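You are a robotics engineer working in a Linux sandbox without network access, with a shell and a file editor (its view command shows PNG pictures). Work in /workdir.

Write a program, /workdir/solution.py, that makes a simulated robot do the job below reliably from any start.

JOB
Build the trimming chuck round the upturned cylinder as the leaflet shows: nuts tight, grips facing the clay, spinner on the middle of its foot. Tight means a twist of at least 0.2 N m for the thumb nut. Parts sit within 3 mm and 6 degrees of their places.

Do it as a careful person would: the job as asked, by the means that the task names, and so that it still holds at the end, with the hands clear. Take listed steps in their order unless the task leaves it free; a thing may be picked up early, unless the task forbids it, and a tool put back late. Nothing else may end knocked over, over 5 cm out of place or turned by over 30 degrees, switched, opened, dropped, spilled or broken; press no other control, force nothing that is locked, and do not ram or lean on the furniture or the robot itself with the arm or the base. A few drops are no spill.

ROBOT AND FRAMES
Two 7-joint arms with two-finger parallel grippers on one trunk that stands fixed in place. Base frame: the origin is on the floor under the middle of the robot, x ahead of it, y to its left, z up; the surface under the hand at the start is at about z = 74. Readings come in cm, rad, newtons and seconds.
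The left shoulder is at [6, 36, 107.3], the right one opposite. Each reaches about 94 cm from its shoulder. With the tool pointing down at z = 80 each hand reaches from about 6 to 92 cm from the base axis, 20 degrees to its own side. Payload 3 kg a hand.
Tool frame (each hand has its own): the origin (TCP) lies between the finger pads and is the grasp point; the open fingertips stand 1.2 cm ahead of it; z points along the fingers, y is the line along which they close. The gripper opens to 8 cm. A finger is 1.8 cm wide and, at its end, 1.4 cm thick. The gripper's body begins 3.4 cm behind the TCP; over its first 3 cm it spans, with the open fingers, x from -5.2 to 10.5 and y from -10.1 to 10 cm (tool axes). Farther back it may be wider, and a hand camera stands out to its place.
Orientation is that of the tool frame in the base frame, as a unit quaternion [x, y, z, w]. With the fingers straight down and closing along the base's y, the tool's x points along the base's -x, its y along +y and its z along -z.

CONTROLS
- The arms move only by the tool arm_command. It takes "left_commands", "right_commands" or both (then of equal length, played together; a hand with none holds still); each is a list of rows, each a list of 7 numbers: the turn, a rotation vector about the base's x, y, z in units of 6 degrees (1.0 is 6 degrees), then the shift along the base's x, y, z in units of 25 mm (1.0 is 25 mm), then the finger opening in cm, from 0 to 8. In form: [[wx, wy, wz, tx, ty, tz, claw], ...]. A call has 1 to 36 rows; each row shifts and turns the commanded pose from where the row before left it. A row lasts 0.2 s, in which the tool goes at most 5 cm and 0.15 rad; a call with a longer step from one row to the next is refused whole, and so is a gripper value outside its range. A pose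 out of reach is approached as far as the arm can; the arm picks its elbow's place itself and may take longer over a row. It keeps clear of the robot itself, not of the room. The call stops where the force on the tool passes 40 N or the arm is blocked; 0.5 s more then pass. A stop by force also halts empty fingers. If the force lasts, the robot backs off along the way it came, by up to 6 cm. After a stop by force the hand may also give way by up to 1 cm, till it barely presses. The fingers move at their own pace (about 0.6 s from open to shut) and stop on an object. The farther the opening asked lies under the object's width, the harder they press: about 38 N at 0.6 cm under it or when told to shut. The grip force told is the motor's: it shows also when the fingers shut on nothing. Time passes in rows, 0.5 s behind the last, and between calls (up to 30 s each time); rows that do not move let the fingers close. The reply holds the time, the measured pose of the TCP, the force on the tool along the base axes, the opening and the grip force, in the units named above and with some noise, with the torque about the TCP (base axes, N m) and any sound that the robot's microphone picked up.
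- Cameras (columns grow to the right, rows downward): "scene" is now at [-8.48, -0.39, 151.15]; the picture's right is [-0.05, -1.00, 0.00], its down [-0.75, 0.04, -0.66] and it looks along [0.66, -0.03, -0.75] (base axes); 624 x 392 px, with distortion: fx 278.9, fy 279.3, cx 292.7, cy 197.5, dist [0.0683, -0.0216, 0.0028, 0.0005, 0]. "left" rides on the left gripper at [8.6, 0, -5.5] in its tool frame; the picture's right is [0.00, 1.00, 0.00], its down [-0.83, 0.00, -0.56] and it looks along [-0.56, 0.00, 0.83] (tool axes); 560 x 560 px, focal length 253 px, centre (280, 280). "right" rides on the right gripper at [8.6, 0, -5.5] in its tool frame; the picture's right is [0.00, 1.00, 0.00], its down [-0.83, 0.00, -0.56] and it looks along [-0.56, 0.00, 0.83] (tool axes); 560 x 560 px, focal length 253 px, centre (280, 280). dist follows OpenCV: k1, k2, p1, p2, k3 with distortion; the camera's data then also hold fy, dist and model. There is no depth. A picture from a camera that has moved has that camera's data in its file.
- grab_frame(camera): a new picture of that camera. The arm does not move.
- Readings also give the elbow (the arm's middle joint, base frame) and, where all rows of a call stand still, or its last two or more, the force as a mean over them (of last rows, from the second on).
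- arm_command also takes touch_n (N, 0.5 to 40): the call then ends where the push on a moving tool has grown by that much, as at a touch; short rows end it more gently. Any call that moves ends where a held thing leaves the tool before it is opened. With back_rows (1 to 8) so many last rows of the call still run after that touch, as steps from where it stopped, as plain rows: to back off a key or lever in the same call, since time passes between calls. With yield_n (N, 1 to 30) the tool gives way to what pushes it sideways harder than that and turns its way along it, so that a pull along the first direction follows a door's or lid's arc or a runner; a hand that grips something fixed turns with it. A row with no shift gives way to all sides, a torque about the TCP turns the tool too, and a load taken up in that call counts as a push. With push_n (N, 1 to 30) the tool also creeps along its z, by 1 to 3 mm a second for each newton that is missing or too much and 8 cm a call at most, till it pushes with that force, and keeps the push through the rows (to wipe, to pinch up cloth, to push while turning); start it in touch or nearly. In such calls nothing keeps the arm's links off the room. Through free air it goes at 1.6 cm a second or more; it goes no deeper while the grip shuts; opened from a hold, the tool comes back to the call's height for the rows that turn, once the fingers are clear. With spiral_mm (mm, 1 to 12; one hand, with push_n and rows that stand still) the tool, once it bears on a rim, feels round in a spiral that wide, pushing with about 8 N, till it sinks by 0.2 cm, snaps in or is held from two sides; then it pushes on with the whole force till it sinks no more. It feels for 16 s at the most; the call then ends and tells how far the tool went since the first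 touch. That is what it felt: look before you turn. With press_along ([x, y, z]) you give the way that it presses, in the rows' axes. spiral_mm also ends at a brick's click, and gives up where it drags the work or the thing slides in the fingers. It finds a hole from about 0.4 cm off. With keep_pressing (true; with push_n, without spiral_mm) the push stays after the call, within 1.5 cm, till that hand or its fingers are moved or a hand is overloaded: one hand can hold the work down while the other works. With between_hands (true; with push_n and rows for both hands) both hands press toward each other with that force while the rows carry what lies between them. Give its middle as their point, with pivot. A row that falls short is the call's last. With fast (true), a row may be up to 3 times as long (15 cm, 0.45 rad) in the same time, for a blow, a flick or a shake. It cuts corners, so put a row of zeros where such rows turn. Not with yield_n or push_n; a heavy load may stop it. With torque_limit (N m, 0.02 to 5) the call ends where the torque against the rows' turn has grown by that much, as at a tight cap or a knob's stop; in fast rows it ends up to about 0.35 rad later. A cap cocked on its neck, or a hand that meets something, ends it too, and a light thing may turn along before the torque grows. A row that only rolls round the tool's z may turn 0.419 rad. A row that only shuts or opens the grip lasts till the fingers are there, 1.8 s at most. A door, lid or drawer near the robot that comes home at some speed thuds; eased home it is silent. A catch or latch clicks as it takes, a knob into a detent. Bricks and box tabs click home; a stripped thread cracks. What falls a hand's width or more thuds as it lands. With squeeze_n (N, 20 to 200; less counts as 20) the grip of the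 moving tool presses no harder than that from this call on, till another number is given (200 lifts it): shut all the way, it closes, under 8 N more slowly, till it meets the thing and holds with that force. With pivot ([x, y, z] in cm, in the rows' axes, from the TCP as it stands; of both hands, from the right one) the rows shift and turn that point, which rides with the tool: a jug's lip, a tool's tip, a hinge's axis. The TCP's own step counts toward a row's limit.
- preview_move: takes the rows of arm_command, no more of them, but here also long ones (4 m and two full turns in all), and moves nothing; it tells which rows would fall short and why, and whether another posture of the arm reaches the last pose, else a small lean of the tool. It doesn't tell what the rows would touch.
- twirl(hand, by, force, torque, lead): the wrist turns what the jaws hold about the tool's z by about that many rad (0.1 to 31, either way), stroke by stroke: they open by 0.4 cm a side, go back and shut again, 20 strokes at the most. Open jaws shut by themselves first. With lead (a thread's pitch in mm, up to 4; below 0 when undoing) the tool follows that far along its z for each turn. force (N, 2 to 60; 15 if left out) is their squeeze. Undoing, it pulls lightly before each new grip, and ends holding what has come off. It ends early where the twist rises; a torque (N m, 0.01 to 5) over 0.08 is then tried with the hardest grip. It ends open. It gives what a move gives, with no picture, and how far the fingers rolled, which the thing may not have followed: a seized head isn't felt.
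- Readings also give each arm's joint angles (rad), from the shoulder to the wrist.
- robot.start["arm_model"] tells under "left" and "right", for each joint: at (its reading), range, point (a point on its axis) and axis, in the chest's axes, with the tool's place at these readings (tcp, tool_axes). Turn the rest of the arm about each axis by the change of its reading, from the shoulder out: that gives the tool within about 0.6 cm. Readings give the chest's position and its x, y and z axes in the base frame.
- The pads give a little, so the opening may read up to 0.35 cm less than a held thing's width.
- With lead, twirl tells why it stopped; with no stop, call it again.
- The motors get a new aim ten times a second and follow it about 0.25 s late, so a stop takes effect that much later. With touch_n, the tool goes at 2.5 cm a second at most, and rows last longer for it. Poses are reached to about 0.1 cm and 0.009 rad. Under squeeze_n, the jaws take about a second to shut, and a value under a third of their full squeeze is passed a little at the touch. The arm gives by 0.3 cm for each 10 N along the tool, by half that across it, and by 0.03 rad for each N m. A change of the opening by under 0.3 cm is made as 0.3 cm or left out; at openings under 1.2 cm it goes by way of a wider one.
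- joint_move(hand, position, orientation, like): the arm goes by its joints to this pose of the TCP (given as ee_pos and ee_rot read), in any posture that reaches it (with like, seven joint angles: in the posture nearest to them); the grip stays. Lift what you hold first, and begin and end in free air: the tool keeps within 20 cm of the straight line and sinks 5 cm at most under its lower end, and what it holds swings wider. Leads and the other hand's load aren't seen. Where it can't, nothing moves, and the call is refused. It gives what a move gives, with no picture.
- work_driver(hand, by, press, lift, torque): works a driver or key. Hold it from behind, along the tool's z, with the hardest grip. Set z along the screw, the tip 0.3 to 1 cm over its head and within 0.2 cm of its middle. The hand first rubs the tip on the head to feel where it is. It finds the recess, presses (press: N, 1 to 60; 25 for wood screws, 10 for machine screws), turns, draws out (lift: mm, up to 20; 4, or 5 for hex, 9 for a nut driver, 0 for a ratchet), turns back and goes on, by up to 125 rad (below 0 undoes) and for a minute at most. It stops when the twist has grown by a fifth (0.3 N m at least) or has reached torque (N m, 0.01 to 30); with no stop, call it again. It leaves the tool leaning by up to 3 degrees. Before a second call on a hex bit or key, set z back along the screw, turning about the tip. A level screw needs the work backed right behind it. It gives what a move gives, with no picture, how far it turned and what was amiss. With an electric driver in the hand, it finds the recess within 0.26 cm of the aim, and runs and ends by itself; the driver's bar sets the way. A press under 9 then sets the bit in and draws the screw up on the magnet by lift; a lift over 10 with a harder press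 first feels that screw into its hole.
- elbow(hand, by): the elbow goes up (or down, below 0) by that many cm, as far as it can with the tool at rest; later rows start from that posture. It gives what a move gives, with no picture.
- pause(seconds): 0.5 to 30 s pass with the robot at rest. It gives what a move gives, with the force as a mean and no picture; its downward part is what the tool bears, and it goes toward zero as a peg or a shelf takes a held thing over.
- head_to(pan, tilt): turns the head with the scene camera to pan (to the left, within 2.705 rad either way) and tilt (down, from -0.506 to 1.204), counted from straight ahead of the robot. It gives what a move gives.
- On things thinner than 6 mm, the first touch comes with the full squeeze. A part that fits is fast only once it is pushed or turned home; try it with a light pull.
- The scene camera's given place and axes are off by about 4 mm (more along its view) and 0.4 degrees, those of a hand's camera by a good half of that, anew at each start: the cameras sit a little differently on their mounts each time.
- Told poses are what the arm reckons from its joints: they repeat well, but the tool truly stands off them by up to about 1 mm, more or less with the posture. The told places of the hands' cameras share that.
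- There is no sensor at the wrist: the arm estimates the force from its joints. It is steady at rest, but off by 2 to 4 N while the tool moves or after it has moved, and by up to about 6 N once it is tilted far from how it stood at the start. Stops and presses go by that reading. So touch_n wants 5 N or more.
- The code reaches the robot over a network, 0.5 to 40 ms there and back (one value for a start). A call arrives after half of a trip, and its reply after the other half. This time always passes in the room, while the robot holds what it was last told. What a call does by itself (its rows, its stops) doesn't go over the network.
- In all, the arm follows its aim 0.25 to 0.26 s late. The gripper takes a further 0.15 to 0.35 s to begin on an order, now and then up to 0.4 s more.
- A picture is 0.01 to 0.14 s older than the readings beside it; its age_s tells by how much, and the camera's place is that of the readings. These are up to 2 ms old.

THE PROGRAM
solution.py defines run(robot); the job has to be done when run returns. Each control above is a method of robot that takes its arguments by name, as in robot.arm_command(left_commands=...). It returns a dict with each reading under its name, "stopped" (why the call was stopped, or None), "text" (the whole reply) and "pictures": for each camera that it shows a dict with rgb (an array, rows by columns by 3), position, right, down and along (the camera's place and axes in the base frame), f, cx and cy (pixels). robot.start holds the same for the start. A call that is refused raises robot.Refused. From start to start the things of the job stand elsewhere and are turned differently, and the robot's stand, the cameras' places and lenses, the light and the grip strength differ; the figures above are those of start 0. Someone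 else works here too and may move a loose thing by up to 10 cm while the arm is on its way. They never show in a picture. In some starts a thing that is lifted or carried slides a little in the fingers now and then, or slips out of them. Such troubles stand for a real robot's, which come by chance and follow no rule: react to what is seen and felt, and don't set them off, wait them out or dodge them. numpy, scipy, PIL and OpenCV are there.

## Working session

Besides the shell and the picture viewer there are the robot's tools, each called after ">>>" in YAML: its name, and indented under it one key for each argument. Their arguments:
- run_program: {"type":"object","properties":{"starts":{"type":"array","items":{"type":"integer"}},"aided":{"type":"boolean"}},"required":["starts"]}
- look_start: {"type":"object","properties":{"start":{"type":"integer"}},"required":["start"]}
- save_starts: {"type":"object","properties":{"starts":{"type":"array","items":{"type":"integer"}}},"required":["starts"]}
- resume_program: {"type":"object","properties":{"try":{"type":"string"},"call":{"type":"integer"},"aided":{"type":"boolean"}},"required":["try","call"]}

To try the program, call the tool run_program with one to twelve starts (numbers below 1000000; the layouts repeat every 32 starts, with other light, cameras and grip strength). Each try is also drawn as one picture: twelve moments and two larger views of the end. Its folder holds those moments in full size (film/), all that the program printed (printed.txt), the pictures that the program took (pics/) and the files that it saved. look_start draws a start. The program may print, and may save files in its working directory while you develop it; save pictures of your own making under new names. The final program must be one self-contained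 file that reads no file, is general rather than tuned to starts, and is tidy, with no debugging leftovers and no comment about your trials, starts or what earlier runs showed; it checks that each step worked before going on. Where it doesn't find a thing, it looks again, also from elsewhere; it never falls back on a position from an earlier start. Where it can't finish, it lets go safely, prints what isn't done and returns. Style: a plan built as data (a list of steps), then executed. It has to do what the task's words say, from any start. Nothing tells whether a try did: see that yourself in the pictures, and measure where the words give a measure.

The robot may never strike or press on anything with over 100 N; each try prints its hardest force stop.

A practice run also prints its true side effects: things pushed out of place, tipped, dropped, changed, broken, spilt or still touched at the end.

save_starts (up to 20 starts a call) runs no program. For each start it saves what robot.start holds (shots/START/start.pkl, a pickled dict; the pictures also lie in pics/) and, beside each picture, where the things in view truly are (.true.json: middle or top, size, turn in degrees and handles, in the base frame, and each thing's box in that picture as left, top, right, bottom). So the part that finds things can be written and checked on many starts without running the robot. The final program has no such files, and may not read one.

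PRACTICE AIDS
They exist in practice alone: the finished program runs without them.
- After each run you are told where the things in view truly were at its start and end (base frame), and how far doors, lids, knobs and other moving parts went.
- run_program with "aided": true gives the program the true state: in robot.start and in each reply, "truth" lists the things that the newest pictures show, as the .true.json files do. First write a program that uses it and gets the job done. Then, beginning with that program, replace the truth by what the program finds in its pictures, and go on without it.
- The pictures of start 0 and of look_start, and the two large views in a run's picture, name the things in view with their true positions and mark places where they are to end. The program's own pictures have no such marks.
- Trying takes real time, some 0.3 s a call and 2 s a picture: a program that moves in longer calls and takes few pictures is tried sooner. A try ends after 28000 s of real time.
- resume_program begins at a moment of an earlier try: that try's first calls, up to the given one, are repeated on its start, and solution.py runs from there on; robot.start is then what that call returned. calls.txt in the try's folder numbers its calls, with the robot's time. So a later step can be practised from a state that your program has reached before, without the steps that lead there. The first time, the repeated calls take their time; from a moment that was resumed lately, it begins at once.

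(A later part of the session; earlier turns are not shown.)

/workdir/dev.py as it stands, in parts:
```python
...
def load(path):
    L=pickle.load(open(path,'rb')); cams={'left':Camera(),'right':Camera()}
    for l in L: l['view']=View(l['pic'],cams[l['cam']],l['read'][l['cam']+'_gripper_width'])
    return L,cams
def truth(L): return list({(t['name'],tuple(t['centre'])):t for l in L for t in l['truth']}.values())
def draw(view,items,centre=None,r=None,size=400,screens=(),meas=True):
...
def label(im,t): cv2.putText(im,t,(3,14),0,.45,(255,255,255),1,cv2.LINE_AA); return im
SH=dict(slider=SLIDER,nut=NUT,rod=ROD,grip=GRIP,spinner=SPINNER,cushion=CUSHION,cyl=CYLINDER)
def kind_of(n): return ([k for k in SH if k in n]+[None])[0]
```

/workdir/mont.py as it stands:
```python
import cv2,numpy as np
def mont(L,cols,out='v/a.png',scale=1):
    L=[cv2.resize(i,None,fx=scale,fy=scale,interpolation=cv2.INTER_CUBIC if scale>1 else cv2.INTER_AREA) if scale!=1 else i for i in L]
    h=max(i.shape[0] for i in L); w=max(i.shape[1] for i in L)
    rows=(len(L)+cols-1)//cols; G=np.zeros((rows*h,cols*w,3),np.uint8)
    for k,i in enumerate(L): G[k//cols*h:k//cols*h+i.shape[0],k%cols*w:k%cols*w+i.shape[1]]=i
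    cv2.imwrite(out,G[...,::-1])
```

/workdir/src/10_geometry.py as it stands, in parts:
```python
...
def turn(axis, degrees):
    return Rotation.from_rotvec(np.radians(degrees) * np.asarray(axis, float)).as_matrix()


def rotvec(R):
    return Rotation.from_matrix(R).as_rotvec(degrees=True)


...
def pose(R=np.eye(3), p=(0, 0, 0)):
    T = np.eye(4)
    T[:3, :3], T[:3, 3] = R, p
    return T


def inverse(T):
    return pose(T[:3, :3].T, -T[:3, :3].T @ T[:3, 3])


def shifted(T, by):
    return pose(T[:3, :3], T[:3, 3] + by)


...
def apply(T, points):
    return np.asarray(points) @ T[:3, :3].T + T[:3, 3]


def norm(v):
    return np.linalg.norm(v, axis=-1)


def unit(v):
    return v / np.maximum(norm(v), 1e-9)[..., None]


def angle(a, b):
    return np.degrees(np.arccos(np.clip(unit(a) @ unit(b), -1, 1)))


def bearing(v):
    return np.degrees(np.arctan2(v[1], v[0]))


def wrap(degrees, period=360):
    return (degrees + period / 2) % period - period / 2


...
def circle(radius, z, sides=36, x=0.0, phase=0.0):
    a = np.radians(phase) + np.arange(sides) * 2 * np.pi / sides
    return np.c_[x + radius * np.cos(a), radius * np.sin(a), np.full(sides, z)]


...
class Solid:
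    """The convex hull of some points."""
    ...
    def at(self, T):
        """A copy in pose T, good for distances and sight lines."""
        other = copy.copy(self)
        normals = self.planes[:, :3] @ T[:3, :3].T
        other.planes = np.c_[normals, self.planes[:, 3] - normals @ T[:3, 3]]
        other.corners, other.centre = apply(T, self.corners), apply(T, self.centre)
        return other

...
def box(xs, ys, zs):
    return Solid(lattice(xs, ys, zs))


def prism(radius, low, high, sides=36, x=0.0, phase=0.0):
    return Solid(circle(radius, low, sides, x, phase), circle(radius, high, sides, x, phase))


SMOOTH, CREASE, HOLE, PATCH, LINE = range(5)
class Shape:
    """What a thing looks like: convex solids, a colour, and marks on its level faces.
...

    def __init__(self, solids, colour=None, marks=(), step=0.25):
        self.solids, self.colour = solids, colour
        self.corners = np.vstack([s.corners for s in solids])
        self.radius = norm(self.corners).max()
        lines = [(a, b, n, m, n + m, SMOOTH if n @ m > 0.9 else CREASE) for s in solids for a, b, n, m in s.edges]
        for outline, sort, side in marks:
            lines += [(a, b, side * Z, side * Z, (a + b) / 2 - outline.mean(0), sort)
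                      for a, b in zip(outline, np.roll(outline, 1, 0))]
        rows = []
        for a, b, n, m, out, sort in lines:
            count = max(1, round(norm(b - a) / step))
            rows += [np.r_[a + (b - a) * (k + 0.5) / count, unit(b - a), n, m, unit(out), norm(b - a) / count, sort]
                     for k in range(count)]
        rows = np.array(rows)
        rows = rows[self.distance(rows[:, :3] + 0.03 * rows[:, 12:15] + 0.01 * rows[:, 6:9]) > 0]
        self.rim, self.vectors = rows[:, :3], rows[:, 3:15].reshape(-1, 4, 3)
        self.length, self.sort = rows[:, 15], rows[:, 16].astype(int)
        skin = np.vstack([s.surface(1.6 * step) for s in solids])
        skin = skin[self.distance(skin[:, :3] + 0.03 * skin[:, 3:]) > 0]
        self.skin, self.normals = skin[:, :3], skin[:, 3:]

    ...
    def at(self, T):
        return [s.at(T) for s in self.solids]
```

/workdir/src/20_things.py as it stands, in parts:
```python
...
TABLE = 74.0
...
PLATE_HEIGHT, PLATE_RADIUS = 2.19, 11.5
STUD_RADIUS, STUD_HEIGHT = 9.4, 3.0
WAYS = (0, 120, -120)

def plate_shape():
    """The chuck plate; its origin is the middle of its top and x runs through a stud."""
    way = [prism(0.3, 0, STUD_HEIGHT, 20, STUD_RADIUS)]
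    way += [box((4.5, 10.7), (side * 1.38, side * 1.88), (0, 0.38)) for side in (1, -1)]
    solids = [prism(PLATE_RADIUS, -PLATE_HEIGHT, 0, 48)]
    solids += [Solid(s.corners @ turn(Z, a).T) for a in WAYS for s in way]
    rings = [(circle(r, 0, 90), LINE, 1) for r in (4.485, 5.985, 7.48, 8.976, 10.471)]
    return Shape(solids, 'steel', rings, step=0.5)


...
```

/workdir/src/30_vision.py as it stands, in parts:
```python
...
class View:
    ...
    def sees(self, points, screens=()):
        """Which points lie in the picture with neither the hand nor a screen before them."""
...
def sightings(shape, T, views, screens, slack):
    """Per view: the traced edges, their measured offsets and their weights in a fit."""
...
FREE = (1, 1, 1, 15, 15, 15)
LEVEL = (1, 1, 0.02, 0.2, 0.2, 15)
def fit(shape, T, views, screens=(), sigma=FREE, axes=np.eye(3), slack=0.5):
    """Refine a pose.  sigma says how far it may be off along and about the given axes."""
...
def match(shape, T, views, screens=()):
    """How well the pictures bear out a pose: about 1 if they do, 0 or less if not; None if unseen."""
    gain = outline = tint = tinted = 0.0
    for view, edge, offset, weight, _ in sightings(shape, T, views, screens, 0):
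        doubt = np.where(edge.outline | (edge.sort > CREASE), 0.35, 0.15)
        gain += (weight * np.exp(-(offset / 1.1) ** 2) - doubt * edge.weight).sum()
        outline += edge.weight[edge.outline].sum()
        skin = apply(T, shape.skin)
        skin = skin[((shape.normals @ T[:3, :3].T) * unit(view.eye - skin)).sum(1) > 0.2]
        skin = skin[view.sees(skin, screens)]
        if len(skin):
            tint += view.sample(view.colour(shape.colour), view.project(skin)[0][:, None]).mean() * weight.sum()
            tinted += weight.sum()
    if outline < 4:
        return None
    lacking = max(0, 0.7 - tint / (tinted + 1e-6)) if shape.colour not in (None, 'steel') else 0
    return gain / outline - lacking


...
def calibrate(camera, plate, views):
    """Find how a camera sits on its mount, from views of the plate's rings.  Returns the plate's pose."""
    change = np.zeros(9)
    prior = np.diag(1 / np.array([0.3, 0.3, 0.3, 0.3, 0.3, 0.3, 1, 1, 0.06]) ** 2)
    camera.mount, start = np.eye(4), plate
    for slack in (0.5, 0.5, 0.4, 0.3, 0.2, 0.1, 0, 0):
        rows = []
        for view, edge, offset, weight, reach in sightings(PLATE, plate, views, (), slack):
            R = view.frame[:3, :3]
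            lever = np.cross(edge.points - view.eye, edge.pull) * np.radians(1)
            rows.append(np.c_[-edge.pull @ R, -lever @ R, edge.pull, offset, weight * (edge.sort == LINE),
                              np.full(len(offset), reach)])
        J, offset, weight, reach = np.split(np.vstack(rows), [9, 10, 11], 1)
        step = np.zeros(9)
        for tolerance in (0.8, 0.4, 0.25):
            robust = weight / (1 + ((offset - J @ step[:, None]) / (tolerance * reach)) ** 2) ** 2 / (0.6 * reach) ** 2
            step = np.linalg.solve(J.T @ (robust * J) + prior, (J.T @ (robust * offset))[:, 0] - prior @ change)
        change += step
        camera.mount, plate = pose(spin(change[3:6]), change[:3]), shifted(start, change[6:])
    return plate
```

View /workdir/v/a.png

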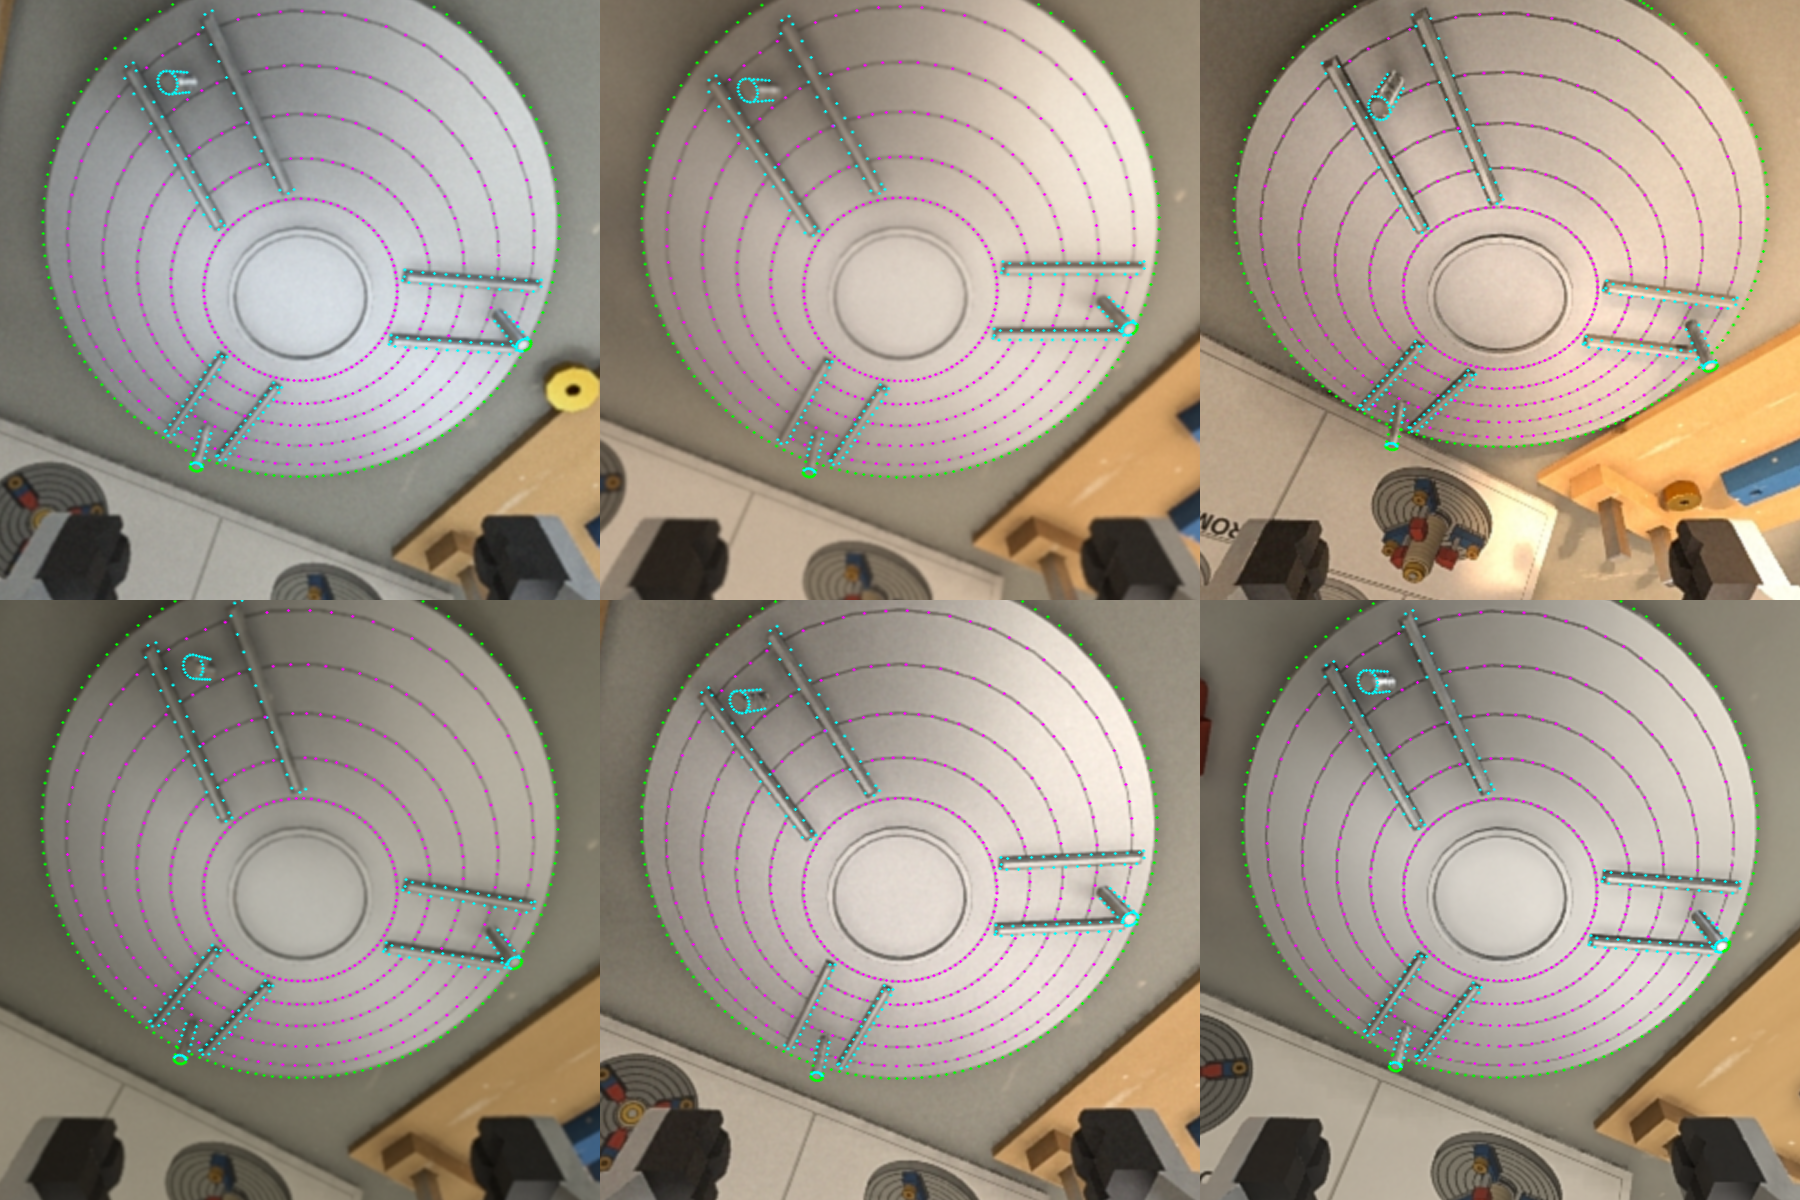

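```bash
cd /workdir && cat > t2.py <<'E'
exec(open('dev.py').read())
RAD=(4.485,5.985,7.48,8.976,10.471)
FINE=Shape([PLATE.solids[0]],'steel',[(circle(r,0,360),LINE,1) for r in RAD],step=.5)
D=[]
for s in (0,1,3,4,5,7):
    L,cams=load(f'runs/012_start{s}/log.pkl'); t=[t for t in truth(L) if 'plate' in t['name']][0]
    for h in cams:
        V=[l['view'] for l in L if l['cam']==h and l['tag']=='plate']
        P=pose(turn(Z,t['yaw']+90),t['centre'][:2]+[TABLE+PLATE_HEIGHT])
        P=calibrate(cams[h],P,V); P=fit(PLATE,P,V,sigma=LEVEL,slack=.2); rows=[]
        for v,e,off,w,_ in sightings(FINE,P,V,PLATE.at(P)[1:],0):
            q=apply(inverse(P),e.points); k=(e.sort==LINE)&(w>.6*e.weight)&(norm(e.pull)>13)
            rad=unit(q*[1,1,0])@P[:3,:3].T
            rows.append(np.c_[norm(q),np.arctan2(q[:,1],q[:,0]),off/(e.pull*rad).sum(1)][k])
        r=np.vstack(rows); r=r[abs(r[:,2])<.08]; D.append(r)
        o=[]
        for R in RAD:
            q=r[abs(r[:,0]-R)<.1]; c=[(abs(z:=((q[:,2]-q[:,2].mean())*np.exp(1j*n*q[:,1])).mean()),n,np.degrees(np.angle(z))/n) for n in range(12,80)]
            a,n,ph=max(c); o.append(f'{n}:{a*2:.3f}@{ph:.2f} m{q[:,2].mean():.3f}')
        print(s,h,round(rotvec(P[:3,:3])[2],2),o)
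E
python t2.py
```

```text
0 left -3.11 ['40:0.004@-0.26 m-0.004', '40:0.006@-0.03 m-0.007', '40:0.008@-0.28 m-0.005', '40:0.011@-0.27 m-0.005', '40:0.012@-0.22 m-0.003']
0 right -3.39 ['40:0.004@-0.42 m-0.003', '40:0.006@-0.15 m-0.006', '40:0.009@-0.07 m-0.005', '40:0.011@-0.28 m-0.004', '40:0.013@-0.09 m-0.003']
1 left 1.83 ['40:0.005@-0.35 m-0.003', '40:0.006@-0.28 m-0.005', '40:0.008@-0.06 m-0.004', '40:0.011@-0.29 m-0.004', '40:0.013@-0.23 m-0.003']
1 right 1.97 ['40:0.004@-0.51 m-0.004', '40:0.006@-0.25 m-0.007', '40:0.008@-0.10 m-0.004', '40:0.011@-0.19 m-0.003', '40:0.013@-0.19 m-0.002']
3 left 3.67 ['40:0.004@0.39 m-0.005', '40:0.006@0.27 m-0.008', '40:0.008@0.02 m-0.005', '40:0.011@0.25 m-0.004', '40:0.013@0.30 m-0.003']
3 right 3.47 ['40:0.004@0.42 m-0.005', '40:0.007@0.10 m-0.008', '40:0.009@0.13 m-0.006', '40:0.011@0.09 m-0.006', '40:0.013@-0.03 m-0.004']
4 left -0.34 ['40:0.003@0.07 m-0.003', '40:0.006@0.31 m-0.005', '40:0.008@0.25 m-0.004', '40:0.010@0.14 m-0.003', '40:0.012@0.19 m-0.002']
4 right -0.35 ['40:0.003@0.44 m-0.005', '40:0.005@0.60 m-0.007', '40:0.008@0.40 m-0.005', '40:0.010@0.51 m-0.004', '40:0.013@0.43 m-0.001']
5 left 4.85 ['40:0.004@0.47 m-0.004', '40:0.006@0.51 m-0.007', '40:0.007@0.23 m-0.005', '40:0.011@0.38 m-0.004', '40:0.012@0.32 m-0.004']
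5 right 5.27 ['40:0.003@-0.49 m-0.004', '40:0.006@-0.11 m-0.007', '40:0.007@-0.03 m-0.006', '40:0.010@0.07 m-0.004', '40:0.010@-0.17 m-0.004']
7 left -3.82 ['40:0.004@0.03 m-0.002', '40:0.006@0.26 m-0.006', '40:0.009@0.24 m-0.005', '40:0.010@0.26 m-0.005', '40:0.013@0.24 m-0.004']
7 right -3.52 ['40:0.003@0.12 m-0.004', '40:0.005@0.08 m-0.006', '40:0.008@0.19 m-0.005', '40:0.010@0.10 m-0.004', '40:0.013@0.15 m-0.002']
```

```bash
cd /workdir && cat > t2.py <<'E'
exec(open('dev.py').read())
RAD=(4.49,5.99,7.49,8.99,10.49)
RINGS=Shape([PLATE.solids[0]],'steel',[(circle(r,0,40),LINE,1) for r in RAD],step=.3)
k=RINGS.sort==LINE
for a in('rim','vectors','length','sort'): setattr(RINGS,a,getattr(RINGS,a)[k])
STUD=Shape([prism(.3,0,3,24,9.4)],None,step=.15)
A=[];B=[];out=[]
for f in ['runs/005_start2/log.pkl']+[f'runs/012_start{s}/log.pkl' for s in (0,1,3,4,5,7)]:
    L,cams=load(f); t=[t for t in truth(L) if 'plate' in t['name']][0]
    for h in cams:
        V=[l['view'] for l in L if l['cam']==h and l['tag'] in('plate','stud')]
        if not V: continue
        P=pose(turn(Z,t['yaw']+90),t['centre'][:2]+[TABLE+PLATE_HEIGHT])
        P=calibrate(cams[h],P,V); S=PLATE.at(P)[1:]
        for _ in range(2): P=fit(RINGS,P,V,S,sigma=LEVEL,slack=.05)
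        ys=[];ss=[]
        for v in V:
            Q=fit(RINGS,P,[v],S,sigma=(1,1,.1,.2,.2,5),slack=.05); ys.append(rotvec(Q[:3,:3]@P[:3,:3].T)[2])
            for a in WAYS:
                T=Q@pose(P[:3,:3].T@Q[:3,:3]).T@pose(turn(Z,a)); c=apply(T,[9.4,0,1.5])
                if norm(c-v.eye)<19 and v.sees(c[None]).all():
                    U=fit(STUD,T,[v],sigma=(.1,.1,.01,.001,.001,.001),slack=.05); d=(U-T)[:3,3]; side=unit(np.cross(Z,c-v.eye)); ss.append([d@side,d@np.cross(side,Z),d@T[:3,0],d@T[:3,1]])
                    if len(out)<40: out.append(draw(v,[(STUD,T)],c,1.8,220))
        print(f[9:15],h,round(rotvec(P[:3,:3])[2],2),np.array(ys),'stud side',np.array(ss)[:,0],'tang',np.array(ss)[:,3].mean().round(3)); A+=ys;B+=ss
print(np.std(A),np.mean(B,0).round(3)*10,np.std(B,0)*10)
mont(out,8)
E
python t2.py
```

```text
start2 left -8.48 [-0.08  0.02 -0.    0.01  0.05 -0.04 -0.03 -0.08  0.04 -0.06 -0.02  0.08 -0.02 -0.03] stud side [-0.    0.01 -0.01 -0.    0.    0.   -0.    0.    0.02  0.  ] tang -0.002
start0 left -3.4 [ 0.    0.01 -0.   -0.06] stud side [ 0.  0. -0.] tang 0.002
start0 right -3.53 [ 0.04 -0.01  0.    0.05] stud side [-0.   -0.01  0.01  0.01] tang -0.003
start1 left 1.63 [ 0.    0.01 -0.01 -0.01] stud side [ 0.01 -0.   -0.  ] tang -0.004
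start1 right 1.78 [ 0.04  0.05 -0.02  0.03] stud side [-0.01 -0.01  0.02 -0.01] tang 0.012
start3 left 3.92 [-0.04 -0.01 -0.04  0.02] stud side [ 0.01 -0.02  0.01] tang -0.026
start3 right 3.55 [ 0.   -0.01 -0.03  0.03] stud side [-0.   -0.02  0.   -0.02] tang -0.012
start4 left -0.15 [ 0.01  0.03 -0.01 -0.05] stud side [ 0.01 -0.    0.  ] tang -0.012
start4 right 0.15 [ 0.03  0.01 -0.05 -0.01] stud side [-0.02 -0.01  0.02 -0.  ] tang -0.014
start5 left 5.18 [ 0.01 -0.03  0.04 -0.02] stud side [-0.01  0.01 -0.01  0.02] tang -0.006
start5 right 5.35 [-0.    0.03  0.04  0.01] stud side [-0.01  0.   -0.01] tang 0.009
start7 left -3.59 [ 0.03  0.06 -0.02 -0.04] stud side [ 0.01 -0.    0.02] tang 0.006
start7 right -3.36 [-0.05  0.1  -0.05 -0.06] stud side [-0.02 -0.01  0.02 -0.02] tang -0.019
0.03831108229057941 [-0.01  0.07 -0.09 -0.05] [0.12 0.27 0.13 0.25]
```

View /workdir/v/a.png

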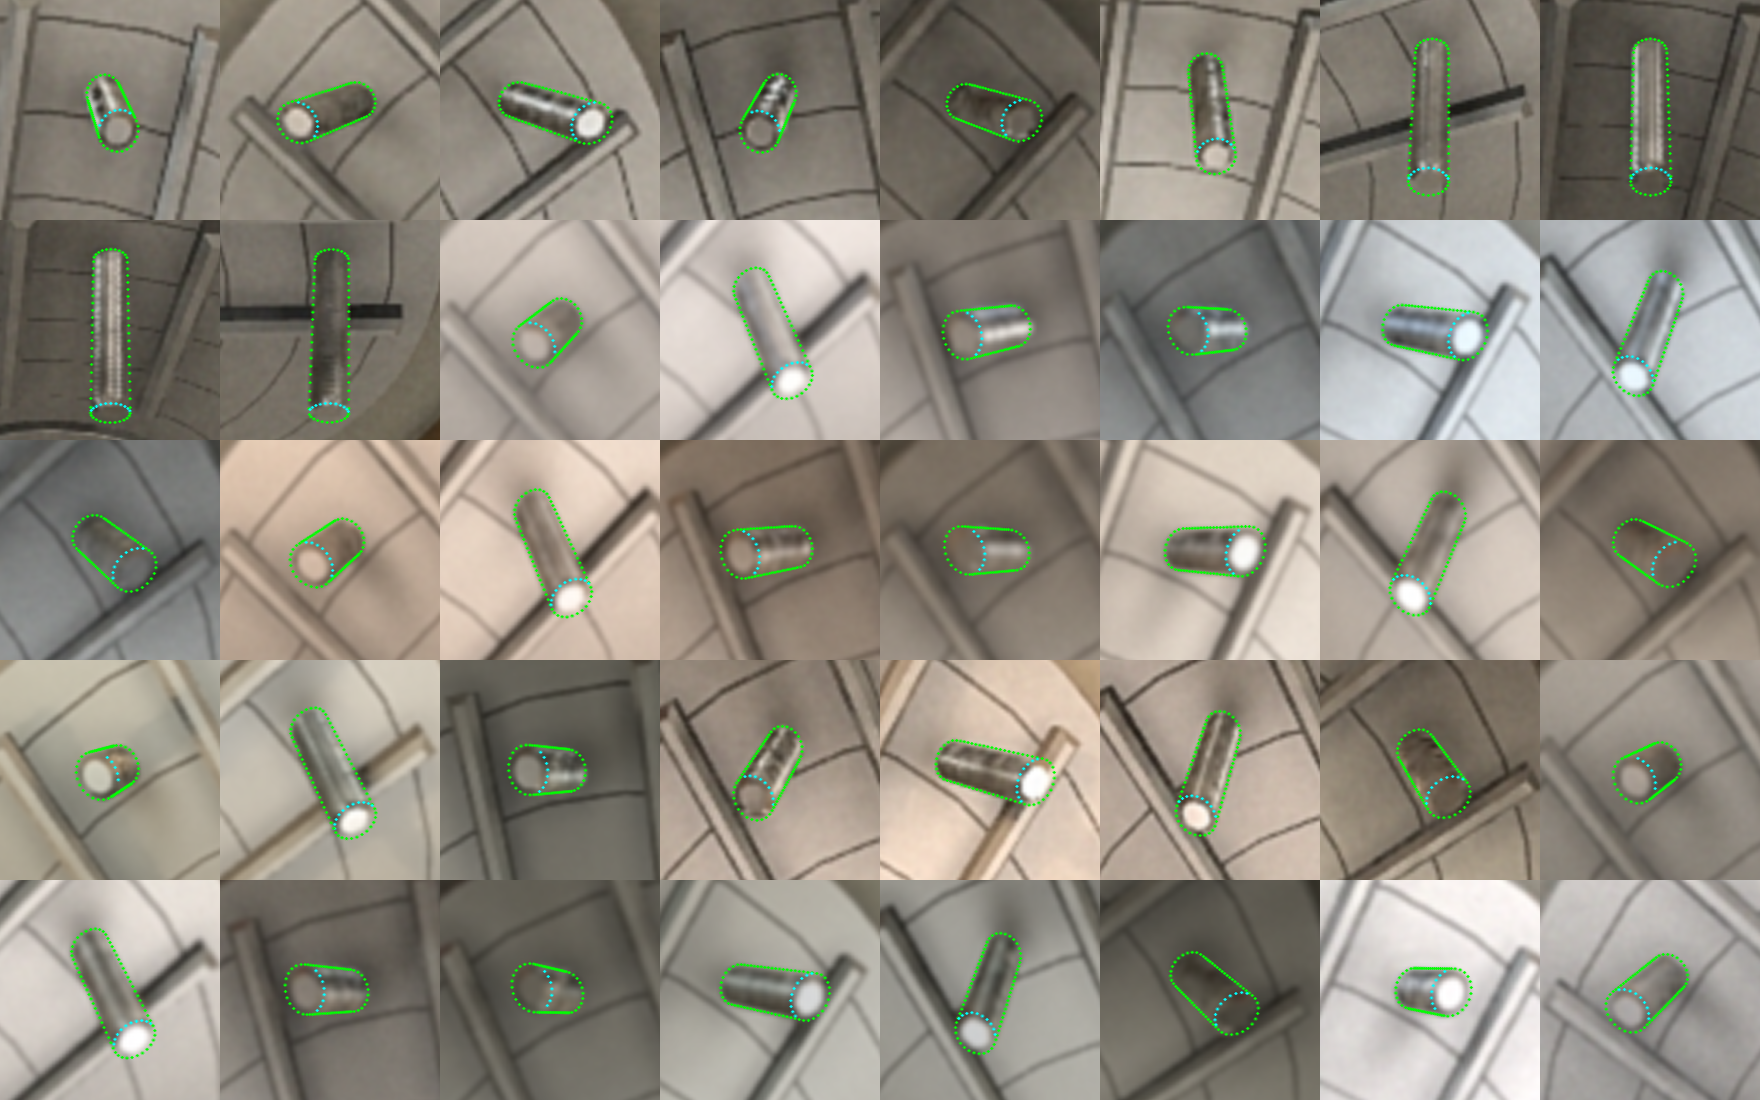

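```bash
cd /workdir
python - <<'E'
s=open('src/20_things.py').read()
a=s.index('def plate_shape'); b=s.index('BOARD = ')
s=s[:a]+'''# The plate's origin is the middle of its top, and its x runs through a stud and through a
# corner of the forty-sided rings that are engraved on it.
DISC = prism(PLATE_RADIUS, -PLATE_HEIGHT, 0, 48)
WAY = [prism(0.3, 0, STUD_HEIGHT, 20, STUD_RADIUS)] + [box((4.5, 10.7), (y - 0.25, y + 0.25), (0, 0.38))
                                                      for y in (1.63, -1.63)]
PLATE = Shape([DISC] + [Solid(s.corners @ turn(Z, a).T) for a in WAYS for s in WAY], 'steel', step=0.5)
RINGS = Shape([DISC], None, [(circle(r, 0, 40), LINE, 1) for r in np.arange(4.49, 11, 1.5)], 0.35, marks_only=True)
'''+s[b:]
open('src/20_things.py','w').write(s)
s=open('src/10_geometry.py').read()
s=s.replace("marks=(), step=0.25):","marks=(), step=0.25, marks_only=False):").replace("        lines = [(a, b, n, m, n + m, SMOOTH if n @ m > 0.9 else CREASE) for s in solids for a, b, n, m in s.edges]","        lines = [(a, b, n, m, n + m, SMOOTH if n @ m > 0.9 else CREASE)\n                 for s in solids for a, b, n, m in s.edges if not marks_only]")
open('src/10_geometry.py','w').write(s)
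s=open('src/30_vision.py').read()
s=s.replace("outline += edge.weight[edge.outline].sum()","outline += edge.weight[edge.outline | (edge.sort == LINE)].sum()")
s=s.replace("change = np.zeros(9)\n    prior = np.diag(1 / np.array([0.3, 0.3, 0.3, 0.3, 0.3, 0.3, 1, 1, 0.06]) ** 2)","change = np.zeros(10)\n    prior = np.diag(1 / np.array([0.3, 0.3, 0.3, 0.3, 0.3, 0.3, 1, 1, 0.06, 1]) ** 2)")
s=s.replace("sightings(PLATE, plate, views, (), slack)","sightings(RINGS, plate, views, PLATE.at(plate)[1:], slack)")
s=s.replace("""            rows.append(np.c_[-edge.pull @ R, -lever @ R, edge.pull, offset, weight * (edge.sort == LINE),
                              np.full(len(offset), reach)])
        J, offset, weight, reach = np.split(np.vstack(rows), [9, 10, 11], 1)
        step = np.zeros(9)""","""            yaw = np.cross(edge.points - plate[:3, 3], edge.pull) @ Z * np.radians(1)
            rows.append(np.c_[-edge.pull @ R, -lever @ R, edge.pull, yaw, offset, weight, np.full(len(offset), reach)])
        J, offset, weight, reach = np.split(np.vstack(rows), [10, 11, 12], 1)
        step = np.zeros(10)""").replace("shifted(start, change[6:])","shifted(start, change[6:9]) @ pose(turn(Z, change[9]))")
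open('src/30_vision.py','w').write(s)
E
cat >> dev.py <<'E'
def calibrated(f):
    L,cams=load(f); t=[t for t in truth(L) if 'plate' in t['name']][0]; P={}
    for h in cams:
        V=[l['view'] for l in L if l['cam']==h and l['tag'] in('plate','stud')]
        if V: P[h]=calibrate(cams[h],pose(turn(Z,t['yaw']+90),t['centre'][:2]+[TABLE+PLATE_HEIGHT]),V)
    return L,cams,P
E
cat > t3.py <<'E'
exec(open('dev.py').read())
out={};keep=[]
for s in (0,1,3,4,5,7):
    L,cams,P=calibrated(f'runs/012_start{s}/log.pkl')
    for t in truth(L):
        k=kind_of(t['name']); V=[l['view'] for l in L if l['tag']==f"close {t['name']} {json.dumps(t['centre'])}"]
        if not V or t['tilt']>1: continue
        best=max(((match(SH[k],T:=fit(SH[k],pose(turn(Z,t['yaw']+a),t['centre']),V,sigma=FREE if k!='rod' else LEVEL,slack=.25),V),i,T) for i,a in enumerate((0,18) if k=='nut' else (0,))))
        m,_,T=best; print(s,k,t['size'],T[:3,3]-t['centre'],round(T[2,3],2),np.r_[T[:2,2]*57.3,wrap(bearing(T[:3,0])-t['yaw'])],round(m,2))
        out.setdefault(k,[]).append(label(draw(V[0],[(SH[k],T)],T[:3,3],SH[k].radius*1.15,300),f'{s}'))
        for v in V: v.maps={}
        keep.append((k,T,V))
pickle.dump([(k,T,[(v.told,v.camera.mount,v.camera.casts,[l['pic'] for l in []],v.rgb.astype(np.float16),v.f) for v in V]) for k,T,V in keep],open('/tmp/keep.pkl','wb'))
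mont(sum([out[k][:6] for k in('nut','grip','slider','spinner','cyl')],[]),6)
E
python t3.py | sort -k2,2 -s
```

```text
1 cushion [5.8, 5.8, 1.0] [ 0.02 -0.11 -0.05] 74.45 [ 1.36  1.91 -2.12] 0.5
3 cushion [5.8, 5.8, 1.0] [-0.04 -0.03  0.07] 75.47 [ 2.17  2.55 -1.76] 0.48
4 cushion [5.8, 5.8, 1.0] [-0.05  0.12 -0.11] 75.29 [1.51 2.5  1.69] 0.33
5 cushion [5.8, 5.8, 1.0] [-0.07  0.13 -0.08] 74.42 [2.82 1.44 0.1 ] 0.67
7 cushion [5.8, 5.8, 1.0] [-0.01  0.03 -0.15] 75.25 [-0.02 -0.06  0.1 ] 0.44
0 cyl [5.4, 5.4, 8.5] [ 0.06 -0.04 -0.26] 78.84 [-0.9  -0.45 -6.32] 0.34
1 cyl [5.4, 5.4, 8.5] [ 0.05 -0.07 -0.16] 78.94 [-0.9  -0.3  -7.12] 0.34
3 cyl [5.4, 5.4, 8.5] [-0.   -0.01 -0.19] 78.91 [-0.98 -0.3   0.4 ] 0.4
5 cyl [5.4, 5.4, 8.5] [ 0.01  0.08 -0.25] 78.85 [-0.26 -0.05 -3.87] 0.33
7 cyl [5.4, 5.4, 8.5] [ 0.02 -0.02 -0.32] 77.88 [-0.68  0.   -0.28] 0.52
0 grip [3.8, 2.4, 2.0] [-0.08  0.01 -0.01] 74.99 [-0.45  0.04  0.4 ] 0.8
0 grip [3.8, 2.4, 2.0] [-0.03  0.01 -0.06] 75.84 [ 0.63 -0.46 -1.6 ] 0.73
0 grip [3.8, 2.4, 2.0] [-0.02  0.02 -0.01] 74.99 [ 0.55  1.61 -0.57] 0.72
3 grip [3.8, 2.4, 2.0] [-0.05 -0.06  0.11] 76.01 [-0.27  1.92 -0.1 ] 0.88
3 grip [3.8, 2.4, 2.0] [-0.06 -0.05  0.11] 76.01 [ 0.57 -0.84 -0.55] 0.83
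3 grip [3.8, 2.4, 2.0] [-0.01 -0.08  0.01] 75.01 [-0.66  1.16 -0.45] 0.91
4 grip [3.8, 2.4, 2.0] [-0.08  0.05 -0.07] 74.93 [ 0.63 -0.84  0.03] 0.82
4 grip [3.8, 2.4, 2.0] [-0.07  0.05 -0.1 ] 74.9 [-0.41  0.22  0.54] 0.64
5 grip [3.8, 2.4, 2.0] [-0.05  0.07 -0.04] 75.86 [-0.08  0.54  0.36] 0.77
5 grip [3.8, 2.4, 2.0] [-0.01  0.07 -0.02] 75.88 [-0.33 -0.11 -0.47] 0.82
5 grip [3.8, 2.4, 2.0] [-0.04  0.08 -0.09] 75.81 [-0.22 -1.1  -0.69] 0.82
7 grip [3.8, 2.4, 2.0] [ 0.04  0.01 -0.11] 75.79 [ 0.04 -1.32  0.52] 0.9
7 grip [3.8, 2.4, 2.0] [-0.07 -0.01  0.01] 75.01 [3.96 0.71 0.34] 0.86
0 nut [2.5, 2.6, 1.5] [ 0.06 -0.07  0.05] 74.75 [ 0.02  0.65 16.89] 0.77
0 nut [2.5, 2.6, 1.5] [-0.   -0.04  0.2 ] 74.9 [-0.05 -0.47 18.52] 0.89
1 nut [2.5, 2.6, 1.5] [-0.05  0.05 -0.06] 74.64 [-0.57 -0.18 16.97] 0.86
1 nut [2.5, 2.6, 1.5] [-0.03  0.09 -0.05] 74.65 [-0.2  -0.18 18.18] 0.94
1 nut [2.5, 2.6, 1.5] [ 0.   -0.01 -0.01] 74.69 [-0.61 -0.53 18.07] 0.85
3 nut [2.5, 2.6, 1.5] [-0.01  0.03  0.07] 75.67 [ 1.26  0.98 16.74] 0.87
3 nut [2.5, 2.6, 1.5] [ 0.04 -0.    0.05] 74.75 [ 0.99  1.27 18.01] 0.92
3 nut [2.5, 2.6, 1.5] [0.03 0.03 0.01] 74.71 [ 0.54  0.55 17.33] 0.96
4 nut [2.5, 2.6, 1.5] [ 0.03 -0.02 -0.01] 74.69 [-0.73 -0.78 18.39] 0.92
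4 nut [2.5, 2.6, 1.5] [-0.01 -0.02  0.08] 74.78 [-0.04 -0.07 17.88] 0.91
4 nut [2.5, 2.6, 1.5] [ 0.08 -0.04  0.04] 74.74 [-0.48 -0.39 17.78] 0.92
5 nut [2.5, 2.6, 1.5] [ 0.03 -0.02  0.03] 74.73 [-0.67 -0.19 17.66] 0.78
5 nut [2.5, 2.6, 1.5] [-0.01 -0.    0.09] 74.79 [-0.13  0.11 18.14] 1.01
7 nut [2.5, 2.6, 1.5] [-0.   -0.02 -0.11] 75.49 [ 1.79  0.45 18.54] 0.84
7 nut [2.5, 2.6, 1.5] [-0.03 -0.01 -0.02] 74.68 [-0.22  0.45 18.04] 1.02
7 nut [2.5, 2.6, 1.5] [-0.04 -0.08  0.05] 74.75 [ 1.61  0.44 17.48] 0.95
0 rod [1.2, 1.2, 6.0] [-0.01 -0.   -0.  ] 77.9 [-0.   -0.02  2.45] 0.34
0 rod [1.2, 1.2, 6.0] [ 0.01 -0.01  0.  ] 77.9 [ 0.02 -0.01  1.1 ] 0.2
0 rod [1.2, 1.2, 6.0] [-0.03  0.01  0.  ] 77.9 [ 0.02 -0.01  1.59] 0.25
1 rod [1.2, 1.2, 6.0] [-0.16  0.06 -0.  ] 77.9 [ 0.01 -0.   -2.07] 0.33
1 rod [1.2, 1.2, 6.0] [-0.16  0.11 -0.  ] 77.9 [ 0.02 -0.01  1.91] 0.2
1 rod [1.2, 1.2, 6.0] [-0.11  0.05 -0.  ] 77.9 [ 0.01 -0.03 -6.27] 0.24
3 rod [1.2, 1.2, 6.0] [-0.08 -0.05  0.  ] 77.9 [0.04 0.01 0.13] 0.4
3 rod [1.2, 1.2, 6.0] [-0.1   0.11  0.  ] 77.9 [0.01 0.03 0.23] 0.35
3 rod [1.2, 1.2, 6.0] [-0.07  0.04  0.  ] 77.9 [-0.   -0.01 -0.2 ] 0.5
4 rod [1.2, 1.2, 6.0] [-0.1 -0.1  0. ] 77.9 [ 0.03 -0.01  0.85] 0.28
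4 rod [1.2, 1.2, 6.0] [-0.13 -0.01 -0.  ] 77.9 [ 0.   -0.01  2.43] 0.23
4 rod [1.2, 1.2, 6.0] [-0.1   0.07  0.  ] 77.9 [-0.   -0.02  4.19] 0.24
5 rod [1.2, 1.2, 6.0] [-0.13  0.04 -0.  ] 77.9 [-0.01  0.02  1.41] 0.33
5 rod [1.2, 1.2, 6.0] [-0.08  0.04 -0.  ] 77.9 [-0.    0.   -0.13] 0.33
5 rod [1.2, 1.2, 6.0] [-0.13  0.08 -0.  ] 77.9 [-0.    0.   -0.14] 0.33
7 rod [1.2, 1.2, 6.0] [-0.18 -0.04 -0.  ] 77.9 [-0.03 -0.01  0.3 ] 0.44
7 rod [1.2, 1.2, 6.0] [-0.15 -0.02 -0.  ] 77.9 [ 0.   -0.01  1.59] 0.32
7 rod [1.2, 1.2, 6.0] [-0.16 -0.01  0.  ] 77.9 [ 0.02 -0.   -1.46] 0.34
0 slider [6.8, 2.6, 1.8] [0.08 0.01 0.08] 74.98 [0.2 0.2 0.2] 0.65
0 slider [6.8, 2.6, 1.8] [ 0.02 -0.03  0.11] 75.91 [0.63 0.04 0.02] 0.57
1 slider [6.8, 2.6, 1.8] [ 0.02  0.04 -0.07] 74.83 [-0.08  0.35 -0.41] 0.84
1 slider [6.8, 2.6, 1.8] [-0.01  0.09 -0.1 ] 75.7 [0.39 0.14 0.14] 0.71
1 slider [6.8, 2.6, 1.8] [ 0.04  0.07 -0.1 ] 75.7 [0.29 0.07 0.36] 0.76
3 slider [6.8, 2.6, 1.8] [ 0.02 -0.03 -0.04] 74.86 [0.26 0.22 0.35] 0.97
3 slider [6.8, 2.6, 1.8] [ 0.    0.03 -0.01] 75.79 [ 0.41 -0.6   0.21] 0.8
3 slider [6.8, 2.6, 1.8] [ 0.09 -0.04 -0.07] 74.83 [ 0.15 -0.29  0.97] 0.82
4 slider [6.8, 2.6, 1.8] [ 0.02 -0.01 -0.04] 74.86 [ 0.18 -0.07  0.2 ] 0.83
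4 slider [6.8, 2.6, 1.8] [-0.   -0.04 -0.03] 75.77 [ 0.46  0.26 -0.18] 0.68
4 slider [6.8, 2.6, 1.8] [-0.04 -0.11  0.02] 75.82 [ 0.73 -0.01  0.33] 0.65
5 slider [6.8, 2.6, 1.8] [-0.01  0.04 -0.02] 75.78 [0.5  0.15 0.05] 0.68
5 slider [6.8, 2.6, 1.8] [ 0.05  0.03 -0.06] 74.84 [ 0.26  0.29 -0.48] 0.93
7 slider [6.8, 2.6, 1.8] [-0.03 -0.05 -0.05] 74.85 [ 0.5   0.17 -0.46] 0.77
7 slider [6.8, 2.6, 1.8] [-0.03 -0.02 -0.07] 75.73 [ 0.48 -0.09  0.11] 0.9
7 slider [6.8, 2.6, 1.8] [ 0.04 -0.09 -0.06] 74.84 [ 0.2  -0.25  0.58] 0.91
0 spinner [3.8, 3.8, 1.4] [ 0.03 -0.03 -0.05] 75.55 [-1.09  0.16 -0.52] 0.8
1 spinner [3.8, 3.8, 1.4] [ 0.01 -0.05  0.01] 75.61 [-0.31  0.77 -1.47] 0.73
3 spinner [3.8, 3.8, 1.4] [-0.04  0.   -0.04] 75.56 [ 2.04  3.04 -0.29] 0.85
4 spinner [3.8, 3.8, 1.4] [-0.06  0.13 -0.18] 75.42 [-1.24  1.02  0.42] 0.86
5 spinner [3.8, 3.8, 1.4] [-0.02  0.1  -0.12] 75.48 [-1.12  0.21  1.02] 0.89
7 spinner [3.8, 3.8, 1.4] [-0.    0.02 -0.15] 75.45 [-0.96 -0.58 -0.56] 0.9
```

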